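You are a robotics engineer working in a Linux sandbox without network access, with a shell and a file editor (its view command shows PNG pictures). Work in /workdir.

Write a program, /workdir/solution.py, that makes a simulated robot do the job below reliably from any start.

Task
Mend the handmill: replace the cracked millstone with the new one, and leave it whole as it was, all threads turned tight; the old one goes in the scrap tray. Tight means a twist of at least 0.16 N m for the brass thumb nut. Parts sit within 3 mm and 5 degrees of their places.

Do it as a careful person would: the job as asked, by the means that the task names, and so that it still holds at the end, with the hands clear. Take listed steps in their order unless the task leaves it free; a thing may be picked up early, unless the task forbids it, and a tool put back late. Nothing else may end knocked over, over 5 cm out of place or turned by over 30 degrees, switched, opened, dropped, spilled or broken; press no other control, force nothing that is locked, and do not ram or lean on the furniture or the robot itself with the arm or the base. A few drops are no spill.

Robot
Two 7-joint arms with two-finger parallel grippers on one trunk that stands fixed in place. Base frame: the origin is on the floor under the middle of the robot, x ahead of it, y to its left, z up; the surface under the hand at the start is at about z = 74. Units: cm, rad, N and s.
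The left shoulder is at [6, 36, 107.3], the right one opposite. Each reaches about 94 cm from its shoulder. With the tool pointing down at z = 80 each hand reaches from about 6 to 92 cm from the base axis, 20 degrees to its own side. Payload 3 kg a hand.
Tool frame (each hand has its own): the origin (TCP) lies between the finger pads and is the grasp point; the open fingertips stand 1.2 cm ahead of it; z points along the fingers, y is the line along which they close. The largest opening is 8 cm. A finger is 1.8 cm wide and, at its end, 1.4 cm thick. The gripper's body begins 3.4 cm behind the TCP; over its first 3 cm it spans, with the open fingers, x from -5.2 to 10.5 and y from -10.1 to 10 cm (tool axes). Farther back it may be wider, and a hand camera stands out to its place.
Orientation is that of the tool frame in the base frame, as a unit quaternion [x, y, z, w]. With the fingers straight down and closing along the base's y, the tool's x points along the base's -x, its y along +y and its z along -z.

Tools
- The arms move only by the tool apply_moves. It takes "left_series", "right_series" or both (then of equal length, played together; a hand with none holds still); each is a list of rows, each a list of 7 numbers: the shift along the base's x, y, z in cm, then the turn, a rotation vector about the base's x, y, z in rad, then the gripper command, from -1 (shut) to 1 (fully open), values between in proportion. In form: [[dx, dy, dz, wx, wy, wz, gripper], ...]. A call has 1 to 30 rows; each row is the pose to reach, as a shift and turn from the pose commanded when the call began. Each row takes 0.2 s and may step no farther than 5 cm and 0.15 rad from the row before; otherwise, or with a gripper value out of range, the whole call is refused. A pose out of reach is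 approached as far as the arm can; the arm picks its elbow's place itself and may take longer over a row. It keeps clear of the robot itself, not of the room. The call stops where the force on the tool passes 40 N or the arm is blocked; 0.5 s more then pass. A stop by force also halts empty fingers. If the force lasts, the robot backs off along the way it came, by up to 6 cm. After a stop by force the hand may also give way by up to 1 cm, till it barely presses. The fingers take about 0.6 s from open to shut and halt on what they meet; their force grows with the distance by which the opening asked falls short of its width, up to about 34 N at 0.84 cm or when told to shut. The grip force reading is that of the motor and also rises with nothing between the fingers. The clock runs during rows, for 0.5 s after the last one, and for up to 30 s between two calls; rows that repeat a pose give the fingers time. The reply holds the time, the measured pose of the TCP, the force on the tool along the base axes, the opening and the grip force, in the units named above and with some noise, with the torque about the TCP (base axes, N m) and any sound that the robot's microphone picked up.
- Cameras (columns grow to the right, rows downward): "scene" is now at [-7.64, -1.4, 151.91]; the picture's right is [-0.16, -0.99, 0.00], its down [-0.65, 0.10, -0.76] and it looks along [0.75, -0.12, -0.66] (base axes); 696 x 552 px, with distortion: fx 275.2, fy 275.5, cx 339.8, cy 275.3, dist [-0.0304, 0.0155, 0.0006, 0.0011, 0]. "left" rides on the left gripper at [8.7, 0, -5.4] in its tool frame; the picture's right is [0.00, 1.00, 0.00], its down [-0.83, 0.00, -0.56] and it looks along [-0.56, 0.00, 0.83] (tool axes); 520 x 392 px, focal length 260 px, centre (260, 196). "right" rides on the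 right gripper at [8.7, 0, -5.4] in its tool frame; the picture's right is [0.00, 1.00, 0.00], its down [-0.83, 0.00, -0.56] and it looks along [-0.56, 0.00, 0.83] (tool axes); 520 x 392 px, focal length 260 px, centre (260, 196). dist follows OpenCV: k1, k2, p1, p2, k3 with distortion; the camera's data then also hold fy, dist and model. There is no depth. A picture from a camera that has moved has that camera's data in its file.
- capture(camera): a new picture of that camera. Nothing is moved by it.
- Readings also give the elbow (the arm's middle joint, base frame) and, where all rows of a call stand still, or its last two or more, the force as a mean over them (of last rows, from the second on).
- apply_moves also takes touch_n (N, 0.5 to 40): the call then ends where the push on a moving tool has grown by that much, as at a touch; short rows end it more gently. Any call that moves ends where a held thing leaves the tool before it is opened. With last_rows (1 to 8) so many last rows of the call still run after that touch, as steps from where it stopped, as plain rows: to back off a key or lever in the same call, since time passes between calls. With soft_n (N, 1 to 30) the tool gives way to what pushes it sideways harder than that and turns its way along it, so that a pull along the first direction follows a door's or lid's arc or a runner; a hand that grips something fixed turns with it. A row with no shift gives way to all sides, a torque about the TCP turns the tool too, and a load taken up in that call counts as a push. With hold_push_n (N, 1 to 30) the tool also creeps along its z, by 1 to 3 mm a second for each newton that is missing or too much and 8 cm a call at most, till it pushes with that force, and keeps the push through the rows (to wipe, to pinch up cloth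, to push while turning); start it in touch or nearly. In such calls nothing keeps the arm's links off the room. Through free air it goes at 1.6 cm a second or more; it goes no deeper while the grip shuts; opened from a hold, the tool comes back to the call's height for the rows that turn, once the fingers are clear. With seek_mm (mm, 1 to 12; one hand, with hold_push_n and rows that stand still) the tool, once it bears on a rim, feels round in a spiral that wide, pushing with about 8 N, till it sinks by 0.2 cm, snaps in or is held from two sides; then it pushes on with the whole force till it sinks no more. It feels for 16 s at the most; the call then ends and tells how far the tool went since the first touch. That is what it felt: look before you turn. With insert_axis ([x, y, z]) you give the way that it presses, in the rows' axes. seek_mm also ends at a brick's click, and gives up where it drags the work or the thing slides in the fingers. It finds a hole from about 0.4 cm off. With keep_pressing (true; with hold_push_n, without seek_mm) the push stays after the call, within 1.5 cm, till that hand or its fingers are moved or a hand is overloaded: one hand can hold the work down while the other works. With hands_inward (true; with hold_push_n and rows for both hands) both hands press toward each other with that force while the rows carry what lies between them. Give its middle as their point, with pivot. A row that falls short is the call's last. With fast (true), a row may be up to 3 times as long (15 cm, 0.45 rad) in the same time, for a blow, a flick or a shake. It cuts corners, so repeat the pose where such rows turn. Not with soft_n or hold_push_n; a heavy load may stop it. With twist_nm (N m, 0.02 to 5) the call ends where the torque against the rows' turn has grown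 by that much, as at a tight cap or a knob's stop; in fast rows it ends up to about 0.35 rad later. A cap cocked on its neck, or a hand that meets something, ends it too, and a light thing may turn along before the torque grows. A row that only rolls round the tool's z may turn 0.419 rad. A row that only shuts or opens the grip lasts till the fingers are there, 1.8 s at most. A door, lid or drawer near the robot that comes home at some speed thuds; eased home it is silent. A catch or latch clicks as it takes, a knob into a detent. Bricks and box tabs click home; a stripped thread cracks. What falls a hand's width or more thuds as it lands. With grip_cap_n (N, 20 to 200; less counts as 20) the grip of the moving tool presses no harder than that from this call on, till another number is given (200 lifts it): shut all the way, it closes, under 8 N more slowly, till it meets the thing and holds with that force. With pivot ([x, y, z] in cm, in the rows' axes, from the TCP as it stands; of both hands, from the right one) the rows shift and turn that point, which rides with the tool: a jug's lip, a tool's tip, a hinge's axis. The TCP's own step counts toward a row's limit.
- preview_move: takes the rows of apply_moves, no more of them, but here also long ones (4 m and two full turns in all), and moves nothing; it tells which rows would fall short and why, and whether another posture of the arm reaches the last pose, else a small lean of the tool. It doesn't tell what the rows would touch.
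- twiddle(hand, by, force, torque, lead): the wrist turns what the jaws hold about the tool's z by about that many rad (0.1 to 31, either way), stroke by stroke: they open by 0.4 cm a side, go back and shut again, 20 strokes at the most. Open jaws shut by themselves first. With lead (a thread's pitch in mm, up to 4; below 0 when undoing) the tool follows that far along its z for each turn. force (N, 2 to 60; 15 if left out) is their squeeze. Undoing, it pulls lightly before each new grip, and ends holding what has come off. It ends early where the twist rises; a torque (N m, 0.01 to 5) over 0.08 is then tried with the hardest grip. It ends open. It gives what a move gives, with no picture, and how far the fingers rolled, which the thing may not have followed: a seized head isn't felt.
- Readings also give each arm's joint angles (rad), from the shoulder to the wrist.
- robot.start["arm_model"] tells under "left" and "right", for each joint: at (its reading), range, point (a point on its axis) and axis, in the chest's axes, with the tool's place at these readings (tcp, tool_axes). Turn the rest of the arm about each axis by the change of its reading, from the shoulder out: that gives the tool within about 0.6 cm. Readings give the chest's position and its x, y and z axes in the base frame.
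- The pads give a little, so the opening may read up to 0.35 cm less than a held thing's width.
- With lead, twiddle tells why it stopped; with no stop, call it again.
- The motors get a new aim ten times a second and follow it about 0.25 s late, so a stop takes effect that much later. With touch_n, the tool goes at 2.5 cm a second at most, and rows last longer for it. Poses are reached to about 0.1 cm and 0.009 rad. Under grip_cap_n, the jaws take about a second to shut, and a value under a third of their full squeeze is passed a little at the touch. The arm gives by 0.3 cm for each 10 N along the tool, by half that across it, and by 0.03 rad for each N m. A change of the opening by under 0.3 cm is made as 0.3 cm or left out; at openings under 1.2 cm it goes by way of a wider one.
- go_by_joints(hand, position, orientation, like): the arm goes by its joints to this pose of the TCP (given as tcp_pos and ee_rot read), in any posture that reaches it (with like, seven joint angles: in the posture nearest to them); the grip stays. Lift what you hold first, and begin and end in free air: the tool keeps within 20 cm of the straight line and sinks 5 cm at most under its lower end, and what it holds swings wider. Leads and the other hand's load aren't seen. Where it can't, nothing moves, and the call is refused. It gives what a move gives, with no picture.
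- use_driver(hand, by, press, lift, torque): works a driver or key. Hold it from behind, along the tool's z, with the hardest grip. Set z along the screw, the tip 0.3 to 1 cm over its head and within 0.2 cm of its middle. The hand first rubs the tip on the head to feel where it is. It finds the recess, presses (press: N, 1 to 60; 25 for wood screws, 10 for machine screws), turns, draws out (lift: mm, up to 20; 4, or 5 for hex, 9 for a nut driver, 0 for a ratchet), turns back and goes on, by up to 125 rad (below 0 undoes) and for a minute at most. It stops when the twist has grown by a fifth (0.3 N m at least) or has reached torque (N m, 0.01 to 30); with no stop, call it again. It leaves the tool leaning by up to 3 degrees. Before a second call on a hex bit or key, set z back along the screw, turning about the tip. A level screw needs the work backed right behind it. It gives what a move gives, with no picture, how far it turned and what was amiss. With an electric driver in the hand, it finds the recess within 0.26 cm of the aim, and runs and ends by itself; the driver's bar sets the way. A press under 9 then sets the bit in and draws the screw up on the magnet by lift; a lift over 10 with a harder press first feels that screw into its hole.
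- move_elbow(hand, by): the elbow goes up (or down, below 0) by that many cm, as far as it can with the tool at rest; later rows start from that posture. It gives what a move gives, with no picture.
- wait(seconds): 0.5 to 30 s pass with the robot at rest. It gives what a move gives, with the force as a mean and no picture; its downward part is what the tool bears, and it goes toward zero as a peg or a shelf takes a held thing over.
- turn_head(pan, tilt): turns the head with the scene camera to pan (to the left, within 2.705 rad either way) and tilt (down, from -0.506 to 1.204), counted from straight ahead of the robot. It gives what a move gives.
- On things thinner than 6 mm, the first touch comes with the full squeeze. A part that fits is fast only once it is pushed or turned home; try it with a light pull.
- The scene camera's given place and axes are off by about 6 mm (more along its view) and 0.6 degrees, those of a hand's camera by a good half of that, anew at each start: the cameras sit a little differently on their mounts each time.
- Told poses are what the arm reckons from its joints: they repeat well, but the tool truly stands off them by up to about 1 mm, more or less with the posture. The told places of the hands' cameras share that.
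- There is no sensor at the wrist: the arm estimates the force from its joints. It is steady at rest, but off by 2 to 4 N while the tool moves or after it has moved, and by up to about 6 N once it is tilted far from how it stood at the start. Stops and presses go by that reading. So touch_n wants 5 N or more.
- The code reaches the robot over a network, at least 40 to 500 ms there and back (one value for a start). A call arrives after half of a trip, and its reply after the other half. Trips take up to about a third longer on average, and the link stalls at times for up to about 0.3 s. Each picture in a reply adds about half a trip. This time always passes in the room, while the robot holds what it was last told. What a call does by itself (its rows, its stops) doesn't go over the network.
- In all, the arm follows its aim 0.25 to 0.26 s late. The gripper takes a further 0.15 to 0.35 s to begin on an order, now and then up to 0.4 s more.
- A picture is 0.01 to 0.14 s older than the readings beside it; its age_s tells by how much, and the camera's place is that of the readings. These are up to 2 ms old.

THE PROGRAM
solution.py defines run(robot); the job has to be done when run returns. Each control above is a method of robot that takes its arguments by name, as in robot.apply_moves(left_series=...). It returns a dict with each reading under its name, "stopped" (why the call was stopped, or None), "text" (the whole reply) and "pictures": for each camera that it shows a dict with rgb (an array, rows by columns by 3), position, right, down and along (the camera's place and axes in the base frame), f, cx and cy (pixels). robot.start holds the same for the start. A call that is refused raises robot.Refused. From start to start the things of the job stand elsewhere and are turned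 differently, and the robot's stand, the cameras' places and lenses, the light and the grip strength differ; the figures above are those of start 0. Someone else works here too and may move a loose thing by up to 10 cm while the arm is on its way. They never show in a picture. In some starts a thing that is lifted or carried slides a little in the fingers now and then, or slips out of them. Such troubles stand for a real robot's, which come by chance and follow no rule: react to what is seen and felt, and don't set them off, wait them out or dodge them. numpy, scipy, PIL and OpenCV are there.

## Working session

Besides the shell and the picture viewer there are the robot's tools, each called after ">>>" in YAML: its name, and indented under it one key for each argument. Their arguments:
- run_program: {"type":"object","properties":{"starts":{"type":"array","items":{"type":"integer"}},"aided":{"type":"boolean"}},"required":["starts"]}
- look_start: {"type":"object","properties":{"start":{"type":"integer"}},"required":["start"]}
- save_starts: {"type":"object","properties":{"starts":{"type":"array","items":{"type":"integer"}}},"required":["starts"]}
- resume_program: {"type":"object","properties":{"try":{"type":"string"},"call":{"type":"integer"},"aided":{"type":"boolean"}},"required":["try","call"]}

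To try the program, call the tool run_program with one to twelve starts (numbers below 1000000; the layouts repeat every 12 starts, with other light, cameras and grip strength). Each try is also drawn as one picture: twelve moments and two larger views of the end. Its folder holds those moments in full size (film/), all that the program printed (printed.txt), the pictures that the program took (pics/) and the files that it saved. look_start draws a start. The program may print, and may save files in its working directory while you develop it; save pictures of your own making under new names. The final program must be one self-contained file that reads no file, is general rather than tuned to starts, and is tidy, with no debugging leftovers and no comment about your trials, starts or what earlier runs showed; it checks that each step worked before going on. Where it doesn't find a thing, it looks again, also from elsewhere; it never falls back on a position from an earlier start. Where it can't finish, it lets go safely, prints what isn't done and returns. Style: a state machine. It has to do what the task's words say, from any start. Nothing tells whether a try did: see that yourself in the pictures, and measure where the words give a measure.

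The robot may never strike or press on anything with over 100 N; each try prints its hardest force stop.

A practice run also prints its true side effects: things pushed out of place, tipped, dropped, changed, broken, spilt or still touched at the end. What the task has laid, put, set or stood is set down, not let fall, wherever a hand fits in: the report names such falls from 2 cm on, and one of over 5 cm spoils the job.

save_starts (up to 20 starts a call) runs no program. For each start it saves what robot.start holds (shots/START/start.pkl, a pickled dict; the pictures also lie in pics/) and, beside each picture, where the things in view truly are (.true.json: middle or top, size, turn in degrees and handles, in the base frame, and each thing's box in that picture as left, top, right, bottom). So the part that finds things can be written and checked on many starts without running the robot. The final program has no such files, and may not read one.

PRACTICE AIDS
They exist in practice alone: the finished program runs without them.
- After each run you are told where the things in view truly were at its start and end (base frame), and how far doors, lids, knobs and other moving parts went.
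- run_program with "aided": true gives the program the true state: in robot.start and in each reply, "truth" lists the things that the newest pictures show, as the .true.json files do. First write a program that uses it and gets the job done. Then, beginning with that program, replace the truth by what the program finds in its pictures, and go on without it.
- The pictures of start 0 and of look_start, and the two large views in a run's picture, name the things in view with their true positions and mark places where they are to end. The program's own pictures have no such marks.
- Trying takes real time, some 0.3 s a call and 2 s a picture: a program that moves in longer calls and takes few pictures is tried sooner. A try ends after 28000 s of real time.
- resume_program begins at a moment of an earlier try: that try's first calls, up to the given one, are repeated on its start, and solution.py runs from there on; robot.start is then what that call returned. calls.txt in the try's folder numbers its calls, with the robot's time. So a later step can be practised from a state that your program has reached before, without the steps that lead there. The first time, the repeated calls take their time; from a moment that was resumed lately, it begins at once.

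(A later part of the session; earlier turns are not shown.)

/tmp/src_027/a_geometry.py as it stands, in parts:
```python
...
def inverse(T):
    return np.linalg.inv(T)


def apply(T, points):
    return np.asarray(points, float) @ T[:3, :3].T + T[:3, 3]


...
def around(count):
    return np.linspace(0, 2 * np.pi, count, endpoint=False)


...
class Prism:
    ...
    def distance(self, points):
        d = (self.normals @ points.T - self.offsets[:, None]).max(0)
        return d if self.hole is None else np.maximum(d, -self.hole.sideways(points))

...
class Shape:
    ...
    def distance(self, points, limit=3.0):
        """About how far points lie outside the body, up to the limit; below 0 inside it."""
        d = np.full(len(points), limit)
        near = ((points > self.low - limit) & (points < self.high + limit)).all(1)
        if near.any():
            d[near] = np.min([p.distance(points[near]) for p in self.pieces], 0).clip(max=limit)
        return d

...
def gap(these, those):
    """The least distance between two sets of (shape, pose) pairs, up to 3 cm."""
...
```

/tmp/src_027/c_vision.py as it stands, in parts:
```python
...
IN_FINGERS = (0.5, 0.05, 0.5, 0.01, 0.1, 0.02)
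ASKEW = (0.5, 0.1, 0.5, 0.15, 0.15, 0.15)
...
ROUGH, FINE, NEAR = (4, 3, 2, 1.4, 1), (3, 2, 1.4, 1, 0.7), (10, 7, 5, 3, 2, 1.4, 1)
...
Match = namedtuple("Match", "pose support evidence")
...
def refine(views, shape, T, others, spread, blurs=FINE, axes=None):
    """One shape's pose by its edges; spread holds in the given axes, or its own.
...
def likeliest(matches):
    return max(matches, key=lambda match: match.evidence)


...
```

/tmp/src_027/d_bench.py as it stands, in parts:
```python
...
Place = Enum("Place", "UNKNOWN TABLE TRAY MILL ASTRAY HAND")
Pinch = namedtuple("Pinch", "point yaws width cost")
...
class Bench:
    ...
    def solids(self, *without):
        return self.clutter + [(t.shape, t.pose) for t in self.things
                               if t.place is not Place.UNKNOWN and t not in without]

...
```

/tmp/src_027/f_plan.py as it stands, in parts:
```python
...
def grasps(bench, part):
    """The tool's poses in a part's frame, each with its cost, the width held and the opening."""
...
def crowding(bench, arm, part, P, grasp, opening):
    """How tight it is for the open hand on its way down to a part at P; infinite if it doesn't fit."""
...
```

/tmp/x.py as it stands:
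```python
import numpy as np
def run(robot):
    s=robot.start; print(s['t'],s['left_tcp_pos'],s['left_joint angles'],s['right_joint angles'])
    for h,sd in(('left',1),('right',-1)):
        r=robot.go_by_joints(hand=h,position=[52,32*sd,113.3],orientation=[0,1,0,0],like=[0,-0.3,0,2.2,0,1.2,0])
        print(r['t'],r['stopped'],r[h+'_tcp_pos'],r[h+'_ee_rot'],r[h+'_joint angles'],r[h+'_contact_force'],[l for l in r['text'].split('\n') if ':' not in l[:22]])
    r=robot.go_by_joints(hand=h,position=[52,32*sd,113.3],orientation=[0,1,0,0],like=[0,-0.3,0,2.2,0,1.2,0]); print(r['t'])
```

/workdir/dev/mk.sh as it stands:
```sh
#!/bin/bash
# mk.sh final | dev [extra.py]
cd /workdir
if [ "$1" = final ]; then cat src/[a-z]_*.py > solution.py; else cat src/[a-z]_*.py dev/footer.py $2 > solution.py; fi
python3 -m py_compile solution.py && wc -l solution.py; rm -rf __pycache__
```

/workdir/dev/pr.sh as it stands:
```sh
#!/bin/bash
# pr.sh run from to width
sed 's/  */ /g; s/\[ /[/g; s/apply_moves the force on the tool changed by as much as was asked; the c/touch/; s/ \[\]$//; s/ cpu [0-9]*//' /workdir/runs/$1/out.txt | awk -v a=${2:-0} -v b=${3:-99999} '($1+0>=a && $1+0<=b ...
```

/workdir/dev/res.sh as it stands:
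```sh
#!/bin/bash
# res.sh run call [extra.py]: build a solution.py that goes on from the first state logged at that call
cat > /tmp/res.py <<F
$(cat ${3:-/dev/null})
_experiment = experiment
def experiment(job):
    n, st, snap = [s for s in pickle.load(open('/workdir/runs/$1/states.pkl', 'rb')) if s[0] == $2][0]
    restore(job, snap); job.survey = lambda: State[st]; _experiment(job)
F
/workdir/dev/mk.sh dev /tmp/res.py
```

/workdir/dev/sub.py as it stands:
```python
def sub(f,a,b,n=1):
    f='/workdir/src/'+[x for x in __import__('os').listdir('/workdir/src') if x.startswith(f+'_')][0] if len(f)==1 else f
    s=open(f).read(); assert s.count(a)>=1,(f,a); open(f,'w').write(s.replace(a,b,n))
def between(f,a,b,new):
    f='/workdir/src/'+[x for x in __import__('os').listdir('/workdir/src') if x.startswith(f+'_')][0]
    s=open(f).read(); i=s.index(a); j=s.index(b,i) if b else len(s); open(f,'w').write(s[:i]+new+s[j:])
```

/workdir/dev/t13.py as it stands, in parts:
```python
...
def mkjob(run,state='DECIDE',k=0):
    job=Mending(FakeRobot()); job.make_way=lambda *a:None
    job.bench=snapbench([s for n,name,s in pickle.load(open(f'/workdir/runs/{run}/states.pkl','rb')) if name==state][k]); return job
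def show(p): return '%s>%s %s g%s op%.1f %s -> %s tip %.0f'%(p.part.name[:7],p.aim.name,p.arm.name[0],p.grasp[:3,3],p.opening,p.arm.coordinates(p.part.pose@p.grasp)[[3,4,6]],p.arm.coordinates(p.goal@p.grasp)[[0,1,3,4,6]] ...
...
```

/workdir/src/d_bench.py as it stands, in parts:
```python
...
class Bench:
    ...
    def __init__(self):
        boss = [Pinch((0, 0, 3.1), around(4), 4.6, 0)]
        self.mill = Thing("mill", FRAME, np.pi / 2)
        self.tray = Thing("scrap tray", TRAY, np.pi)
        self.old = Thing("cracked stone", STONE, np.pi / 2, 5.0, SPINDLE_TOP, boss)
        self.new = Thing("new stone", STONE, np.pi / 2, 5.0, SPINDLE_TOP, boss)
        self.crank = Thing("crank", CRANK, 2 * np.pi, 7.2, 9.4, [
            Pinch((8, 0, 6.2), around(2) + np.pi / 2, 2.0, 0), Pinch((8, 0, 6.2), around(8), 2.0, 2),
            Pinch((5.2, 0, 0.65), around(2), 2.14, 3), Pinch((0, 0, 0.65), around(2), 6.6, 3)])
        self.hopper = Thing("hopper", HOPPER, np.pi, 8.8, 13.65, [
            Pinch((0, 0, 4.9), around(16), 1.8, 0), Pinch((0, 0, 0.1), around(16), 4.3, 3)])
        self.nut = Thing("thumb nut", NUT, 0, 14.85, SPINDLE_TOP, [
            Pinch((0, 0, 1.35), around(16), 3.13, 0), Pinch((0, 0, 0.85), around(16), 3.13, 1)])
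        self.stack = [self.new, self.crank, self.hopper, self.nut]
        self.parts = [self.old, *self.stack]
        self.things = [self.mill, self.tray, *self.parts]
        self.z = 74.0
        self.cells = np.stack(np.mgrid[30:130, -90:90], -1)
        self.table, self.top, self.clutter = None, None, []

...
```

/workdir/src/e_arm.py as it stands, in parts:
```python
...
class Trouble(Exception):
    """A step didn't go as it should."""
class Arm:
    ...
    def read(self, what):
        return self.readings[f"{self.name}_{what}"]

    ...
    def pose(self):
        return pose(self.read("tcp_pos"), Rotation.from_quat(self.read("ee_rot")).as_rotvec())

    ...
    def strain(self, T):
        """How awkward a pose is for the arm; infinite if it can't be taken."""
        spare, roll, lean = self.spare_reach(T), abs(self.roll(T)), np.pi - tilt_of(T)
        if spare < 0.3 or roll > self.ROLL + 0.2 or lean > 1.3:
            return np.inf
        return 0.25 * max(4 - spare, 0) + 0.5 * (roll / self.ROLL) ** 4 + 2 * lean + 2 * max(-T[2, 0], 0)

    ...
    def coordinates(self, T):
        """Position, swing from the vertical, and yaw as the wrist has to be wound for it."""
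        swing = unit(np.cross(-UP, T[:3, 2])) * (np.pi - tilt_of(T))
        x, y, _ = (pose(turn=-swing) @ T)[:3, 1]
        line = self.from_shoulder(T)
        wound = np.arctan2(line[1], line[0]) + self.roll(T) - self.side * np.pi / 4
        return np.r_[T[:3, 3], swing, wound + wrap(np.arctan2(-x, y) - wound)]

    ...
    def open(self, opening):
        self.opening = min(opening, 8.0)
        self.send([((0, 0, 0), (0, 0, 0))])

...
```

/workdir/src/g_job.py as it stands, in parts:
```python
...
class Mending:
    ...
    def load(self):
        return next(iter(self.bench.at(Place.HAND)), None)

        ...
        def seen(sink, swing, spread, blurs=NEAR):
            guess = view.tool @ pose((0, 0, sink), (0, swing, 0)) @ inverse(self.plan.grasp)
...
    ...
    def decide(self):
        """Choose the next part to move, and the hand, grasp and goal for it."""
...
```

```bash
cd /workdir && python3 - <<'E'
exec(open('dev/sub.py').read())
between('g','''        def seen(sink, swing''','''    def held_pose''','''        def seen(sink, swing, spread, blurs=NEAR):
            guess = view.tool @ pose((0, 0, sink), (0, swing, 0)) @ inverse(self.plan.grasp)
            match = refine([view], part.shape, guess, others, spread, blurs, view.tool)
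            pads = apply(inverse(match.pose) @ view.tool, [(0, arm.width / 2, 0), (0, -arm.width / 2, 0)])
            return match if part.shape.distance(pads).max() < 1.5 else Match(guess, 0, -np.inf)
        best = likeliest([seen(0, 0, IN_FINGERS, NEAR[3:]), seen(0.3, 0, IN_FINGERS)])
        if best.support < 0.45:
            slides = itertools.product((-0.3, 0.1, 0.6, 1.1, 1.6), (-0.25, 0, 0.25), (IN_FINGERS, ASKEW))
            best = likeliest([best, *itertools.starmap(seen, slides)])
        if best.support > 0.25:
            self.plan = self.plan._replace(grasp=inverse(best.pose) @ view.tool)
        elif self.plan.aim is Place.MILL:
            raise Trouble(f"the {part.name} can't be made out in the fingers")
        part.pose = self.held_pose()
        return view

''')
E
grep -c "def held_pose" src/g_job.py; cat > /tmp/u.py <<'E'
__name__='x'
exec(open('/workdir/dev/t13.py').read())
job=mkjob('027_start37',k=-1); b=job.bench; arm=job.arms[0]; out=[]; c=b.crank
print(c.pose[:3], [(s.low[:2],s.high[:2]) for s,_ in b.clutter])
for cost,g,w,o in grasps(b,c):
    T=c.pose@g
    if not np.isfinite(arm.strain(T)): continue
    body=arm.body(T,o); gs=[gap(body,b.ground),gap(body,[(c.shape,c.pose)]),gap(body,b.clutter),gap(body,b.solids(c)[len(b.clutter):])]
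    out.append((-np.min(gs),g[:3,3],arm.coordinates(T)[[3,4,6]],np.array(gs),round(crowding(b,arm,c,c.pose,g,o),1) if min(gs)>0 else None))
for o in sorted(out,key=lambda o:o[0])[:6]: print(*o[1:])
E
python3 /tmp/u.py
```

```text
1
[[-0.83 -0.35 -0.44 83.78]
 [-0.43 -0.09  0.9  25.95]
 [-0.35  0.93 -0.08 78.25]] [(array([93., -5.]), array([125.,  39.])), (array([106.,  64.]), array([118.,  76.]))]
[8.   1.05 5.65] [ 0.09 -0.35 -1.1 ] [-0.19  0.37  3.    0.29] None
[8.   1.05 5.65] [ 0.09 -0.35 -1.1 ] [-0.19  0.37  3.    0.29] None
[8.   1.05 6.2 ] [ 0.09 -0.35 -1.1 ] [-0.23  0.43  3.    0.55] None
[8.   1.05 6.2 ] [ 0.09 -0.35 -1.1 ] [-0.23  0.43  3.    0.55] None
[8.   1.17 6.4 ] [ 0.37 -0.2  -1.05] [-0.23  0.4   3.   -0.01] None
[8.   1.17 6.4 ] [ 0.37 -0.2  -1.05] [-0.23  0.4   3.   -0.01] None
```

```bash
cd /workdir && python3 - <<'E'
exec(open('dev/sub.py').read())
sub('d','Pinch((8, 0, 6.2), around(8), 2.0, 2)','Pinch((8, 0, 6.2), around(16), 2.0, 2)')
E
cat > /tmp/u.py <<'E'
__name__='x'
exec(open('/workdir/dev/t13.py').read())
S=[n for n,name,s in pickle.load(open('/workdir/runs/027_start37/states.pkl','rb')) if name=='DECIDE']
for k in (S.index(156),-1):
    job=mkjob('027_start37',k=k); t0=time.time(); st=job.decide(); print(st.name,job.plan and show(job.plan),'%.0fs'%(time.time()-t0))
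E
python3 /tmp/u.py; echo "LIMIT=700" > /tmp/x.py; dev/res.sh 027_start37 156 /tmp/x.py
```

```text
APPROACH crank>TABLE l g[7.79 0.51 6.2 ] op2.9 [-0.08 -0.   -1.12] -> [65.67 -6.9   0.58 -1.11 -2.66] tip 18 2s
APPROACH crank>TABLE l g[7.67 0.78 6.82] op4.4 [-0.65 -0.28  2.03] -> [80.76 36.63  0.44 -0.83  0.49] tip 0 3s
1665 solution.py
```

>>> resume_program:
  try: "027_start37"
  call: 156
  aided: true

```text
start 37: the program ran to its end; ended at 702 s after 160 calls; force stops 0; side effects: pw quern nut is still touched; picture: runs/028_start37/film.png
truly, at the start (base frame, cm): new millstone middle [75.7, 37.2, 76.2], turned 8.0 degrees; wooden handmill crank middle [73.0, 7.0, 84.9], turned -90.0 degrees; tin handmill hopper middle [73.0, 10.0, 85.8], turned -90.0 degrees; brass thumb nut middle [73.0, 10.0, 89.7], turned -90.0 degrees; cracked millstone middle [73.0, 10.0, 81.2], turned -90.0 degrees; scrap top [81.2, -20.4, 74.4], turned -95.0 degrees
truly, at the end (base frame, cm): new millstone middle [73.0, 10.0, 81.2], turned -90.0 degrees; wooden handmill crank middle [73.0, 7.1, 84.9], turned -90.0 degrees; tin handmill hopper middle [73.0, 10.1, 85.8], turned -89.0 degrees; brass thumb nut middle [73.0, 10.0, 90.3], turned -125.0 degrees; cracked millstone middle [80.9, -20.8, 76.6], turned -117.0 degrees; scrap top [81.2, -20.4, 74.4], turned -95.0 degrees; handmill leaflet middle [102.0, 16.6, 87.3], turned -90.0 degrees; scrap tray middle [81.2, -20.4, 75.3], turned -95.0 degrees
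~~~~~~~^^^^^^^^^^^^^^^^^^^^^^^
  File "solution.py", line 901, in open
    self.send([((0, 0, 0), (0, 0, 0))])
    ~~~~~~~~~^^^^^^^^^^^^^^^^^^^^^^^^^^
  File "solution.py", line 852, in send
    return self.call("apply_moves", **self.series(steps), **options)["stopped"]
           ~~~~~~~~~^^^^^^^^^^^^^^^^^^^^^^^^^^^^^^^^^^^^^^^^^^^^^^^^
  File "solution.py", line 841, in call
    reply = getattr(self.robot, control)(**arguments)
  File "solution.py", line 1591, in f
    if s.t > LIMIT: raise SystemError('time limit')
                    ^^^^^^^^^^^^^^^^^^^^^^^^^^^^^^^
SystemError: time limit
```

```bash
cd /workdir && dev/pr.sh 028_start37 0 999 150 | grep -E "plan |locate|!!|False|short|held|heard" | head -14; sed -n '150,160p' runs/027_start37/calls.txt | cut -c1-60
```

```text
4 379 plan crank TABLE left pick [74.42 28.13 75.58 -0.08 -0. -1.12] put [65.67 -6.9 80.53 0.58 -1.11 -2.66] g [7.79 0.51 6.2 ] op 2.9 tip 18 cpu_ 3
13 398 held [7.67 0.58 6.29] w 1.9 sup 0.56 [79.65 27.93 79.45] yaw -173.7 tilt 94.5 | err(0) [-0.05 -0.07 -0.05] yaw -21.7 tt 95
17 410 held [7.79 0.61 6.33] w 1.9 sup 0.61 [65.88 -12.14 82.1 ] yaw 94.4 tilt 17.6 | err(0) [-0.02 -0.04 -0.1 ] yaw -1.6 tt 19
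26 430 plan cracked stone TRAY right pick [72.38 9.94 82.98 0. -0.63 3.14] put [80.39 -20.62 78.35 -0.29 -0.56 2.66] g [-0. -0.62 3.95] op 7.0 tip 0 c
39 458 held [-0.06 -0.63 4.02] w 4.6 sup 0.62 [73.09 9.92 94.37] yaw -90.3 tilt 0.1 | err(0) [0.09 -0.08 -0.03] yaw -0.3 tt 0
42 467 held [-0.04 -0.68 4.05] w 4.6 sup 0.66 [80.97 -20.86 80.07] yaw -117.8 tilt 0.0 | err(0) [0.07 -0.06 -0.03] yaw 0.2 tt 0
51 487 plan new stone MILL left pick [75.14 36.36 77.95 0.62 0.08 -1.45] put [72.46 9.96 82.95 -0. -0.63 -3.14] g [0. 0.62 3.95] op 7.0 tip 0 cpu_ 8
61 506 held [-0.05 0.58 3.98] w 4.6 sup 0.70 [75.54 37.06 78.67] yaw -172.6 tilt 0.3 | err(0) [-0.06 -0.04 -0.03] yaw -0.6 tt 0
64 513 held [0.11 0.67 4.07] w 4.6 sup 0.71 [73.2 9.79 94.41] yaw 90.2 tilt 0.6 | err(0) [0. -0.01 0.01] yaw -0.8 tt 1
67 516 held [0.07 0.75 4.09] w 4.6 sup 0.69 [73.08 9.98 92.89] yaw 90.2 tilt 0.4 | err(0) [-0.02 -0.02 -0.01] yaw -0.8 tt 0
79 544 plan crank MILL right pick [64.48 -7.56 80.35 0. -0. 0.1 ] put [72.89 1.96 87.4 0. 0. 3.14] g [8. 0. 6.2] op 4.4 tip 0 cpu_ 10
91 563 held [8.04 0.09 6.25] w 1.98 sup 0.66 [64.81 -12.58 80.28] yaw 95.5 tilt 0.7 | err(0) [0.01 -0.08 -0.02] yaw -0.5 tt 0
94 572 held [7.95 0.06 6.28] w 1.98 sup 0.65 [72.98 6.93 95.91] yaw -90.9 tilt 0.4 | err(0) [-0.02 0.03 -0.09] yaw -0.9 tt 1
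100 581 held [7.96 0.05 6.24] w 1.98 sup 0.65 [72.98 7.08 87.92] yaw -90.0 tilt 0.3 | err(0) [-0.02 -0.02 0.02] yaw -0.0 tt 0
150 358.3 s apply_moves
151 358.6 s capture
152 361.9 s apply_moves
153 364.4 s apply_moves
154 364.7 s capture
155 369.1 s apply_moves
156 369.5 s capture
157 380.4 s apply_moves
158 382.3 s apply_moves
159 384.1 s go_by_joints
160 387.5 s preview_move
```

```bash
cd /workdir && awk 'length>120 {print FILENAME": "FNR}' src/*.py; cat dev/mk.sh; wc -l src/*.py
```

```text
#!/bin/bash
# mk.sh final | dev [extra.py]
cd /workdir
if [ "$1" = final ]; then cat src/[a-z]_*.py > solution.py; else cat src/[a-z]_*.py dev/footer.py $2 > solution.py; fi
python3 -m py_compile solution.py && wc -l solution.py; rm -rf __pycache__
  259 src/a_geometry.py
   38 src/b_models.py
  245 src/c_vision.py
  228 src/d_bench.py
  157 src/e_arm.py
  186 src/f_plan.py
  463 src/g_job.py
 1576 total
```

```bash
cd /workdir && cat src/a_geometry.py src/b_models.py src/c_vision.py
```

```text
"""Mend the handmill: swap the cracked millstone for the new one.

A state machine takes the mill apart (nut, hopper, crank, old stone), lays the old stone in the
scrap tray and builds the mill up again round the new one. Things are found by their colours
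and measured by laying models of them onto the edges in the hand cameras' pictures.
Units are cm, rad, N and s.
"""
import functools
import itertools
from collections import namedtuple
from enum import Enum

import cv2
import numpy as np
from scipy import ndimage
from scipy.spatial.transform import Rotation

RANDOM = np.random.default_rng(0)
UP = np.array([0.0, 0.0, 1.0])


# ---------------------------------------------------------------- poses

def pose(shift=(0, 0, 0), turn=(0, 0, 0)):
    """A 4 x 4 pose from a shift and a rotation vector."""
    T = np.eye(4)
    T[:3, :3] = cv2.Rodrigues(np.array(turn, float))[0]
    T[:3, 3] = shift
    return T


def level(x=0.0, y=0.0, z=0.0, yaw=0.0):
    return pose((x, y, z), (0, 0, yaw))


def inverse(T):
    return np.linalg.inv(T)


def apply(T, points):
    return np.asarray(points, float) @ T[:3, :3].T + T[:3, 3]


def moved(T, shift=(0, 0, 0), turn=(0, 0, 0)):
    """T shifted, and turned about its own origin, both in the base's axes."""
    return pose(T[:3, 3] + shift, turn) @ pose(-T[:3, 3]) @ T


def raised(T, by):
    return level(z=by) @ T


def at_height(T, z):
    return raised(T, z - T[2, 3])


def difference(A, B):
    """The shift and the turn (base axes) that lead from A to B."""
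    return B[:3, 3] - A[:3, 3], Rotation.from_matrix(B[:3, :3] @ A[:3, :3].T).as_rotvec()


def norm(v):
    return np.linalg.norm(v, axis=-1)


def apart(A, B):
    return norm(A[:3, 3] - B[:3, 3])


def unit(v):
    return v / np.maximum(norm(v), 1e-9)[..., None]


def wrap(angle, period=2 * np.pi):
    return (angle + period / 2) % period - period / 2


def around(count):
    return np.linspace(0, 2 * np.pi, count, endpoint=False)


def yaw_of(T):
    return np.arctan2(T[1, 0] - T[0, 1], T[0, 0] + T[1, 1])


def tilt_of(T):
    return np.arccos(np.clip(T[2, 2], -1, 1))


def standing(T, z):
    """T set upright at a height."""
    return level(*T[:2, 3], z, yaw_of(T))


def spun_towards(T, other, period):
    """Of the poses that look like T, the one nearest to another; period 0 is for a round thing."""
    angle = yaw_of(inverse(T) @ other)
    return T @ level(yaw=angle - wrap(angle, period) if period else angle)


def tool_pose(position, yaw, lean=0.0):
    """Fingers down; at yaw 0 the camera is on the robot's side, and a lean raises it."""
    return pose(position, (0, 0, yaw)) @ pose(turn=(0, np.pi + lean, 0))


# ---------------------------------------------------------------- shapes

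WOOD, GREY, RED, BRASS, STAINED, UNKNOWN = range(6)


class Prism:
    """A convex piece between two level polygons, with another such piece as its hole."""

    def __init__(self, bottom, top, hole=None):
        self.bottom, self.top, self.hole = bottom, top, hole
        sides = unit(np.cross(np.roll(bottom, -1, 0) - bottom, top - bottom))
        self.normals = np.vstack([sides, UP, -UP])
        self.offsets = np.r_[(sides * bottom).sum(1), top[0, 2], -bottom[0, 2]]

    def distance(self, points):
        d = (self.normals @ points.T - self.offsets[:, None]).max(0)
        return d if self.hole is None else np.maximum(d, -self.hole.sideways(points))

    def sideways(self, points):
        """The distance from this piece if it had no top, as a hole has none."""
        return np.delete(self.normals @ points.T - self.offsets[:, None], -2, 0).max(0)

    def span(self, eye, rays):
        """Where rays from the eye enter and leave the piece, as parts of their length."""
        rate = self.normals @ rays.T + 1e-12
        t = (self.offsets - self.normals @ eye)[:, None] / rate
        return np.where(rate < 0, t, 0).max(0), np.where(rate > 0, t, 1).min(0).clip(max=1)

    def hit(self, eye, rays):
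        """Where rays from the eye first cut into the piece; infinite for those that don't."""
        enter, leave = self.span(eye, rays)
        graze = 0.02 / norm(rays)
        if self.hole is not None:
            a, b = self.hole.span(eye, rays)
            enter = np.where((a < enter + graze) & (a < b), np.maximum(b, enter), enter)
        return np.where(leave - np.maximum(enter, 0) > graze, enter, np.inf)

    def edges(self, eye=None):
        """Both ends of the edges; with an eye, only those that are sharp or on the outline."""
        upright = slice(None)
        if eye is not None and len(self.top) > 4:
            facing = self.normals[:-2] @ eye > self.offsets[:-2]
            upright = facing != np.roll(facing, 1)
        return (np.vstack([self.bottom, self.top, self.bottom[upright]]),
                np.vstack([np.roll(self.bottom, -1, 0), np.roll(self.top, -1, 0), self.top[upright]]))


def upright_prism(outline, z0, z1, hole=None, widen=1.0):
    corners = np.c_[outline, np.zeros(len(outline))]
    middle = corners.mean(0)
    return Prism(corners + z0 * UP, middle + widen * (corners - middle) + z1 * UP, hole)


def drum(radius, z0, z1, hole=None, x=0.0):
    """A cylinder, or with a pair of radii a cone."""
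    r0, r1 = np.broadcast_to(radius, 2)
    angles = around(int(16 + 4 * r1))
    return upright_prism(np.c_[x + r0 * np.cos(angles), r0 * np.sin(angles)], z0, z1, hole, r1 / r0)


def block(x0, x1, y0, y1, z0, z1, **more):
    return upright_prism([(x0, y0), (x1, y0), (x1, y1), (x0, y1)], z0, z1, **more)


def slab(half_x, half_y, z0, z1, hole=None, widen=1.0):
    return block(-half_x, half_x, -half_y, half_y, z0, z1, hole=hole, widen=widen)


def along(edges, spacing):
    """Evenly spread points on sets of edges, with the edges' directions."""
    starts, ends = map(np.vstack, zip(*edges))
    length = np.r_[0, np.cumsum(norm(ends - starts))]
    s = np.arange(spacing / 2, length[-1], spacing)
    i = np.searchsorted(length, s) - 1
    way = unit(ends - starts)[i]
    return starts[i] + way * (s - length[i])[:, None], way


class Shape:
    """A rigid body made of prisms, all of one colour or each of its own."""

    def __init__(self, colours, *pieces):
        self.pieces, self.colours = pieces, np.broadcast_to(colours, len(pieces))
        self.holes = list(dict.fromkeys(p.hole for p in pieces if p.hole is not None))
        corners = np.vstack([ring for p in pieces for ring in (p.bottom, p.top)])
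        self.low, self.high = corners.min(0), corners.max(0)
        self.middle = (self.low + self.high) / 2
        self.radius = norm(corners - self.middle).max()
        self.skin = np.vstack([corners, along([p.edges() for p in (*pieces, *self.holes)], 0.6)[0]])

    def dots(self, count=120):
        """Some points of the body that stand out from the table, with their colours."""
        colours = self.colours[np.argmin([abs(p.distance(self.skin)) for p in self.pieces], 0)]
        chosen = RANDOM.choice(np.flatnonzero(colours != WOOD), count)
        return self.skin[chosen], colours[chosen]

    def distance(self, points, limit=3.0):
        """About how far points lie outside the body, up to the limit; below 0 inside it."""
        d = np.full(len(points), limit)
        near = ((points > self.low - limit) & (points < self.high + limit)).all(1)
        if near.any():
            d[near] = np.min([p.distance(points[near]) for p in self.pieces], 0).clip(max=limit)
        return d

    def hit(self, eye, rays):
        """Where rays from the eye first cut into the body, and its colour there."""
        t = np.full((len(self.pieces), len(rays)), np.inf)
        near = norm(np.cross(unit(rays), self.middle - eye)) <= self.radius
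        if near.any():
            t[:, near] = [p.hit(eye, rays[near]) for p in self.pieces]
        return t.min(0), self.colours[t.argmin(0)]

    def hides(self, eye, points):
        return np.isfinite(self.hit(eye, points - eye)[0])

    def edges(self, eye, spacing):
        """Points and directions of the edges that can be seen from the eye."""
        points, ways = along([p.edges(eye) for p in (*self.pieces, *self.holes)], spacing)
        seen = ~self.hides(eye, points)
        return points[seen], ways[seen]

    def aspects(self):
        """Directions all round the body, and for each the ends of 64 short bits of the edges seen from there."""
        directions, bits = unit(RANDOM.normal(size=(300, 3))), []
        for direction in directions:
            points, ways = self.edges(self.middle + (25 + self.radius) * direction, self.radius / 10)
            some = np.linspace(0, len(points) - 1, 64).astype(int)
            bits.append(np.vstack([points[some], points[some] + 0.01 * ways[some]]))
        return directions, np.array(bits)


def lying(goal, shape, turn):
    """An upright pose turned about the shape's middle, so that its lowest point stays on the ground."""
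    P = moved(goal @ pose(shape.middle), turn=turn) @ pose(-shape.middle)
    return raised(P, goal[2, 3] - apply(P, shape.skin)[:, 2].min())


def gap(these, those):
    """The least distance between two sets of (shape, pose) pairs, up to 3 cm."""
    least = 3.0
    for (a, A), (b, B) in itertools.product(these, those):
        if norm(apply(A, a.middle) - apply(B, b.middle)) < a.radius + b.radius + least:
            T = inverse(B) @ A
            least = min(least, b.distance(apply(T, a.skin)).min(), a.distance(apply(inverse(T), b.skin)).min())
    return least


def sunken(shape, T, others):
    """Whether a shape at T would lie further inside the others than an error of measurement explains."""
    depths = -np.min([other.distance(apply(inverse(P) @ T, shape.skin)) for other, P in others], 0)
    return gap([(shape, T)], others) < -0.7 or (depths > 0.2).mean() > 0.2


# ---------------------------------------------------------------- models
# A part's origin lies at its foot, on the mill's axis; its x points along the crank.

SPINDLE_TOP, PITCH, THREAD, TROUGH = 16.0, 0.125, 0.74, 6.7
FRAME = Shape([STAINED, WOOD] + [GREY] * 7,
              slab(10.78, 10.78, 0, 1.5), drum(9.4, 1.5, 4.2, drum(8.6, 1.49, 4.21)), drum(5.85, 1.5, 5.0),
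              drum(0.5, 5.0, 14.7), drum(0.4, 14.7, SPINDLE_TOP - 0.1),
              *[block(x - 0.48, x + 0.48, y - 0.48, y + 0.48, 1.5, 2.0) for x in (-9.2, 9.2) for y in (-9.2, 9.2)])
EYE = drum(1.7, -0.01, 4.41)
STONE = Shape(GREY, drum(5.6, 0, 1.9, EYE), drum((5.6, 5.45), 1.9, 2.2, EYE), slab(2.3, 2.3, 2.2, 4.4, EYE))
CRANK = Shape([RED, RED, WOOD, WOOD],
              slab(3.3, 3.3, 0, 1.3, slab(2.37, 2.37, -0.01, 1.31)), block(3.3, 9.2, -1.07, 1.07, 0, 1.3),
              drum(1.0, 1.3, 6.92, x=8), drum((1.0, 0.6), 6.92, 7.5, x=8))
CRANK_OVER = pose((0, 0, 1.3), (np.pi, 0, 0))
THROAT = drum(1.38, -0.01, 1.31)
HOPPER = Shape(GREY, drum(1.65, 0, 0.6, THROAT), drum(2.15, 0.6, 1.3, THROAT),
               drum((2.0, 4.2), 1.3, 4.57, drum((1.83, 3.92), 1.29, 4.58)),
               drum(0.9, 2.35, 6.0, drum(0.55, 2.34, 6.01)), slab(2.45, 0.08, 2.4, 3.36, widen=1.26))
BORE = drum(0.43, -0.01, 1.71)
NUT = Shape(BRASS, drum(0.6, 0, 0.5, BORE), drum((1.49, 1.59), 0.5, 0.6, BORE), drum(1.59, 0.6, 1.6, BORE),
            drum((1.59, 1.49), 1.6, 1.7, BORE))
NUT_OVER = pose((0, 0, 2.2), (np.pi, 0, 0))
TRAY = Shape(RED, slab(8.7, 7.72, 0, 2.55, slab(8.3, 7.33, 0.4, 2.56, widen=1.047), widen=1.034))

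PALM = Shape(UNKNOWN, slab(2.0, 10.1, -4.6, -3.4), slab(2.6, 10.3, -11, -4.6), drum(5.0, -28, -11),
             block(-5.2, -2.8, -1.9, 1.9, -10, -4.4), block(6.7, 10.7, -1.7, 1.7, -8.5, -3.6),
             block(3.0, 10.0, -0.8, 0.8, -10, -7.5))
WRIST = Shape(UNKNOWN, block(0, 15, -8, 8, -27, -15))


@functools.lru_cache(maxsize=64)
def fingers(opening):
    """Both fingers, in the tool's frame."""
    a = opening / 2
    return Shape(UNKNOWN, block(-0.9, 0.9, a, a + 1.4, -1.2, 1.2), block(-0.9, 0.9, -a - 1.4, -a, -1.2, 1.2),
                 block(-1.1, 1.1, a, a + 2.7, -3.6, -1.2), block(-1.1, 1.1, -a - 2.7, -a, -3.6, -1.2))


# ---------------------------------------------------------------- seeing

# log(red / green) and log(green / blue) of each colour, counted from those of the table's wood
TINTS = np.float32([(0, 0), (-0.16, -0.21), (0.16, -0.16), (0.08, 0.25), (0.14, 0.03)])
# how far a pose is likely to be off, as a shift and a turn
FIXED = (1e-5,) * 6
UPRIGHT = (1, 1, 0.03, 1e-4, 1e-4, 0.2)
ANY_WAY = (1, 1, 1, 0.2, 0.2, 0.2)
ABOUT_SO = (0.1, 0.1, 0.1, 0.1, 0.1, 0.1)
ON_SPINDLE = (0.02, 0.02, 0.1, 0.01, 0.01, 0.1)
IN_FINGERS = (0.5, 0.05, 0.5, 0.01, 0.1, 0.02)
ASKEW = (0.5, 0.1, 0.5, 0.15, 0.15, 0.15)
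# ever narrower widths (pixels) within which edges are matched
ROUGH, FINE, NEAR = (4, 3, 2, 1.4, 1), (3, 2, 1.4, 1, 0.7), (10, 7, 5, 3, 2, 1.4, 1)
REACHES = (11, 7, 3)

Match = namedtuple("Match", "pose support evidence")


def colours_in(rgb):
    light = np.log(cv2.GaussianBlur(rgb.astype(np.float32), (0, 0), 1) + 5)
    tint = light[..., :2] - light[..., 1:]
    some, wood = tint[::4, ::4].reshape(-1, 2), np.float32([0.23, 0.3])
    for reach in (0.14, 0.1, 0.06, 0.06):
        wood = np.median(np.vstack([wood, some[norm(some - wood) < reach]]), 0)
    return np.argmin([norm(tint - wood - each) for each in TINTS], 0).astype(np.uint8)


class View:
    """One picture of a hand's camera, with where that camera and its hand stood.

    clarity is how well that camera shows edges: 1 for a good one, less for a soft or grainy one.
    """

    def __init__(self, picture, mount, tool, opening, clarity):
        self.rgb, self.f, self.clarity = picture["rgb"], picture["f"], clarity
        self.size = np.array(self.rgb.shape[1::-1])
        self.centre = np.array([picture["cx"], picture["cy"]]) - 0.5
        self.told = np.eye(4)
        self.told[:3] = np.transpose([picture[k] for k in ("right", "down", "along", "position")])
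        self.camera = self.told @ mount
        self.tool, self.fingers = tool, [(fingers(opening), tool)]
        self.colours = colours_in(self.rgb)
        self.grain = np.median(norm(self.slopes()[0]))

    @functools.lru_cache(maxsize=6)
    def slopes(self):
        smooth = cv2.GaussianBlur(np.log(self.rgb.astype(np.float32) + 15), (0, 0), 0.7)
        return [cv2.Scharr(smooth, -1, *d, scale=1 / 32) for d in ((1, 0), (0, 1))]

    def project(self, points, camera=None):
        p = apply(inverse(self.camera if camera is None else camera), points)
        return self.centre + self.f * p[..., :2] / np.maximum(p[..., 2:], 1e-3)

    def pixels(self, points):
        """Rows and columns of points, and which of them lie in the picture."""
        p = self.project(points)
        whole = np.clip(p + 0.5, 0, self.size - 1).astype(int)
        return whole[..., 1], whole[..., 0], ((p > 4) & (p < self.size - 5)).all(-1)

    def shows(self, points, others):
        seen = self.pixels(points)[2]
        for shape, T in others:
            back = inverse(T)
            seen[seen] = ~shape.hides(apply(back, self.camera[:3, 3]), apply(back, points[seen]))
        return seen

    def witness(self, others):
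        """A function that tells for points of given colours whether something new is seen there.

        It gives 1 for that colour where the other things don't account for it, a little where
        they do, -1 for another colour, and 0 for a point that can't be seen.
        """
        rows, columns = np.mgrid[1:self.size[1] + 1:3, 1:self.size[0] + 1:3]
        rays = 200 * np.c_[(np.c_[columns.ravel(), rows.ravel()] - self.centre) / self.f, np.ones(rows.size)]
        depth, expected = np.full(rows.shape, np.inf), np.full(rows.shape, UNKNOWN)
        for shape, T in others + self.fingers:
            camera = inverse(T) @ self.camera
            t, colour = (a.reshape(rows.shape) for a in shape.hit(camera[:3, 3], rays @ camera[:3, :3].T))
            expected, depth = np.where(200 * t < depth, colour, expected), np.minimum(200 * t, depth)
        seen = np.array([ndimage.maximum_filter(self.colours == c, 5) for c in range(UNKNOWN)])
        known = np.array([ndimage.maximum_filter(np.isin(expected, (c, UNKNOWN)), 5) for c in range(UNKNOWN)])

        def tell(points, colours):
            row, column, inside = self.pixels(points)
            visible = (points - self.camera[:3, 3]) @ self.camera[:3, 2] < depth[row // 3, column // 3] + 0.5
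            worth = np.where(known[colours, row // 3, column // 3], 0.3, 1.0)
            return inside * visible * np.where(seen[colours, row, column], worth, -1.0)
        return tell

    def outline(self, shape, T, others, spacing=3.5):
        """The visible edge points of a shape at T: in its own frame, as pixels, and their normals."""
        eye = apply(inverse(T), self.camera[:3, 3])
        points, ways = shape.edges(eye, spacing * norm(eye - shape.middle) / self.f)
        seen = self.shows(apply(T, points), others + self.fingers)
        pixels = self.project(apply(T, points[seen]))
        run = unit(self.project(apply(T, points[seen] + 0.01 * ways[seen])) - pixels)
        return points[seen], pixels, run[:, ::-1] * (-1, 1)

    def crossings(self, pixels, normals, reach):
        """Offsets and strengths (0 to 1) of the picture's edges on each pixel's normal."""
        steps = np.arange(-reach - 1, reach + 1.5)
        lines = pixels[:, None] + steps[:, None] * normals[:, None]
        run = (normals[:, ::-1] * (1, -1))[:, None]
        gx, gy = (sum(cv2.remap(slope, np.float32(lines + k * run), None, cv2.INTER_LINEAR)
                      for k in (-1.7, 0, 1.7)) / 3 for slope in self.slopes())
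        nx, ny = normals.T[..., None, None]
        across, beside = norm(gx * nx + gy * ny), norm(gx * ny - gy * nx)
        before, here, after = across[:, :-2], across[:, 1:-1], across[:, 2:]
        peak = (here > before) & (here >= after)
        offsets = steps[1:-1] + peak * 0.5 * (after - before) / (2 * here - before - after + 1e-9)
        return offsets, peak * self.strength(here, beside[:, 1:-1])

    def strength(self, across, beside):
        contrast = np.maximum(across - 2 * beside, 0) ** 2
        return contrast / (contrast + (1.5 * self.grain + 0.015) ** 2)

    def edge_rater(self, shape):
        """A function that tells how well the edges agree with many poses of a shape, within one of the REACHES."""
        gx, gy = self.slopes()
        slopes = [norm(gy * np.cos(a) - gx * np.sin(a)) for a in np.float32(around(8) / 2)]
        edges = [ndimage.gaussian_filter(self.strength(slopes[i], slopes[i - 4]), 1) for i in range(8)]
        nearby = (ndimage.gaussian_filter(ndimage.maximum_filter(edges, (1, r, r)), (0, r / 3, r / 3)) for r in REACHES)
        relief = [np.float16(near - near.mean(0)) for near in nearby]
        directions, bits = shape.aspects

        def rate(turns, middles, stage):
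            aspect = (turns.apply(self.camera[:3, 3] - middles, inverse=True) @ directions.T).argmax(1)
            starts, ends = np.split((bits[aspect] - shape.middle) @ turns.inv().as_matrix() + middles[:, None], 2, 1)
            run = self.project(ends) - self.project(starts)
            row, column, inside = self.pixels(starts)
            way = np.round(np.arctan2(run[..., 1], run[..., 0]) * 8 / np.pi).astype(int) % 8
            return (inside * relief[stage][way, row, column]).mean(1, dtype=float)
        return rate


def fit(views, arrange, spread, blurs, others=()):
    """Lay model edges onto picture edges.

    arrange(x) gives the (shape, pose) pairs and a change of the camera's mount for the
    unknowns x, whose likely sizes are in spread. Edges are matched ever more narrowly,
    within each of the blurs (pixels) in turn. Returns x, and for each point of the model's
    edges how well the pictures bear it out (0 to 1).
    """
    spread = np.array(spread, float)
    x, borne_out = np.zeros(len(spread)), np.zeros(1)
    for blur in blurs:
        (things, change), *trials = [arrange(x + dx) for dx in np.vstack([0 * x, 1e-4 * np.eye(len(x))])]
        found = []
        for view in views:
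            camera, view.camera = view.camera, view.camera @ change
            for i, (shape, T) in enumerate(things):
                points, pixels, normals = view.outline(shape, T, [*things[:i], *things[i + 1:], *others])
                if len(points) > 8:
                    rates = [((view.project(apply(t[i][1], points), camera @ c) - pixels) * normals).sum(1)
                             for t, c in trials]
                    found.append((np.transpose(rates) / 1e-4, *view.crossings(pixels, normals, int(3 * blur + 2))))
            view.camera = camera
        if not found:
            return x, np.zeros(1)
        J, offsets, strengths = map(np.vstack, zip(*found))
        dx, prior = np.zeros(len(x)), (2 * blur / spread) ** 2
        for _ in range(8):
            weights = strengths * np.exp(-0.5 * ((offsets - (J @ dx)[:, None]) / blur) ** 2)
            borne_out = weights.max(1)
            weights /= weights.sum(1, keepdims=True) + 0.3
            dx = np.linalg.solve(J.T * weights.sum(1) @ J + np.diag(prior),
                                 J.T @ (weights * offsets).sum(1) - prior * x)
        x = x + dx
    return x, borne_out


def refine(views, shape, T, others, spread, blurs=FINE, axes=None):
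    """One shape's pose by its edges; spread holds in the given axes, or its own.

    support is the share of its edges that are seen; evidence also counts how many these are.
    """
    axes = T @ pose(shape.middle) if axes is None else axes

    def placed(x):
        return axes @ pose(x[:3], x[3:]) @ inverse(axes) @ T
    x, borne_out = fit(views, lambda x: ([(shape, placed(x))], np.eye(4)), spread, blurs, others)
    return Match(placed(x), borne_out.mean(), (borne_out - 0.25).sum())


def likeliest(matches):
    return max(matches, key=lambda match: match.evidence)


def best_spin(views, shape, T, others, period):
    """T turned about its own axis to where the edges agree best."""
    return likeliest(refine(views, shape, T @ level(yaw=yaw), others, (*FIXED[:5], 0.1), (2, 1), axes=T)
                     for yaw in wrap(np.arange(0, period, 0.17), period)).pose


def presence(views, shape, T, others):
    """How well edges and colours speak for a shape at T; from 1 on, it is taken to be there."""
    dots, colours = shape.dots()
    told = np.array([view.witness(others)(apply(T, dots), colours) for view in views])
    share = (told > 0).sum() / max(np.count_nonzero(told), 1)
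    return 2.1 * refine(views, shape, T, others, FIXED, (1.4,)).support / views[-1].clarity + 0.35 * share


def search(views, shape, others, ground, upright):
    """The few likeliest poses of a shape: upright on the ground (points), or any way over it.

    Poses are strewn where the shape's colour shows, and the best of them are bettered by random steps.
    """
    witnesses, raters = [view.witness(others) for view in views], [view.edge_rater(shape) for view in views]
    dots, colours = shape.dots(60)

    def rate(turns, middles, stage):
        if len(middles) > 1000:
            return np.r_[rate(turns[:1000], middles[:1000], stage), rate(turns[1000:], middles[1000:], stage)]
        points = (dots - shape.middle) @ turns.inv().as_matrix() + middles[:, None]
        return np.mean([0.3 * tell(points, colours).mean(1) + rate_edges(turns, middles, stage)
                        for tell, rate_edges in zip(witnesses, raters)], 0)

    grid = np.vstack([ground + height * UP for height in ([1.2] if upright else np.arange(0.8, 19))])
    votes = sum(tell(grid, shape.colours[0]) for tell in witnesses)
    anchors = RANDOM.choice(grid[votes >= max(votes.max() - 1.0, min(votes.max(), 0.9))], 8000)
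    turns = Rotation.from_quat(RANDOM.normal(size=(8000, 4)) * ((0, 0, 1, 1) if upright else 1))
    middles = anchors + turns.apply(shape.middle - RANDOM.choice(dots[colours == shape.colours[0]], 8000))
    if upright:
        middles[:, 2] = ground[0, 2] + shape.middle[2]
    order = np.argsort(-rate(turns, middles, 0))
    cells = np.c_[middles[order] // shape.radius, order % (4 if upright else 40)]
    best = order[np.sort(np.unique(cells, axis=0, return_index=True)[1])[:40 if upright else 120]]
    for i, size in enumerate(np.geomspace(0.3, 0.03, 9)):
        best = np.repeat(best, 25)
        steps = RANDOM.normal(0, size, (len(best), 6)) * ((1, 1, 0, 0, 0, 1) if upright else 1)
        steps[::25] = 0
        turns = Rotation.from_rotvec(steps[:, 3:]) * turns[best]
        middles = middles[best] + (0.8 + 0.25 * shape.radius) * steps[:, :3]
        scores = rate(turns, middles, i // 3)
        best = scores.reshape(-1, 25).argmax(1) + np.arange(0, len(scores), 25)
    found = []
    for i in sorted(best, key=lambda i: -scores[i]):
        T = pose(middles[i], turns[i].as_rotvec()) @ pose(-shape.middle)
        differs = all(shape.distance(apply(inverse(F) @ T, dots)).max() > 0.18 * shape.radius for F in found)
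        if differs and scores[i] > 0.6 * scores.max():
            found.append(T)
    return found[:3 if upright else 6]
```

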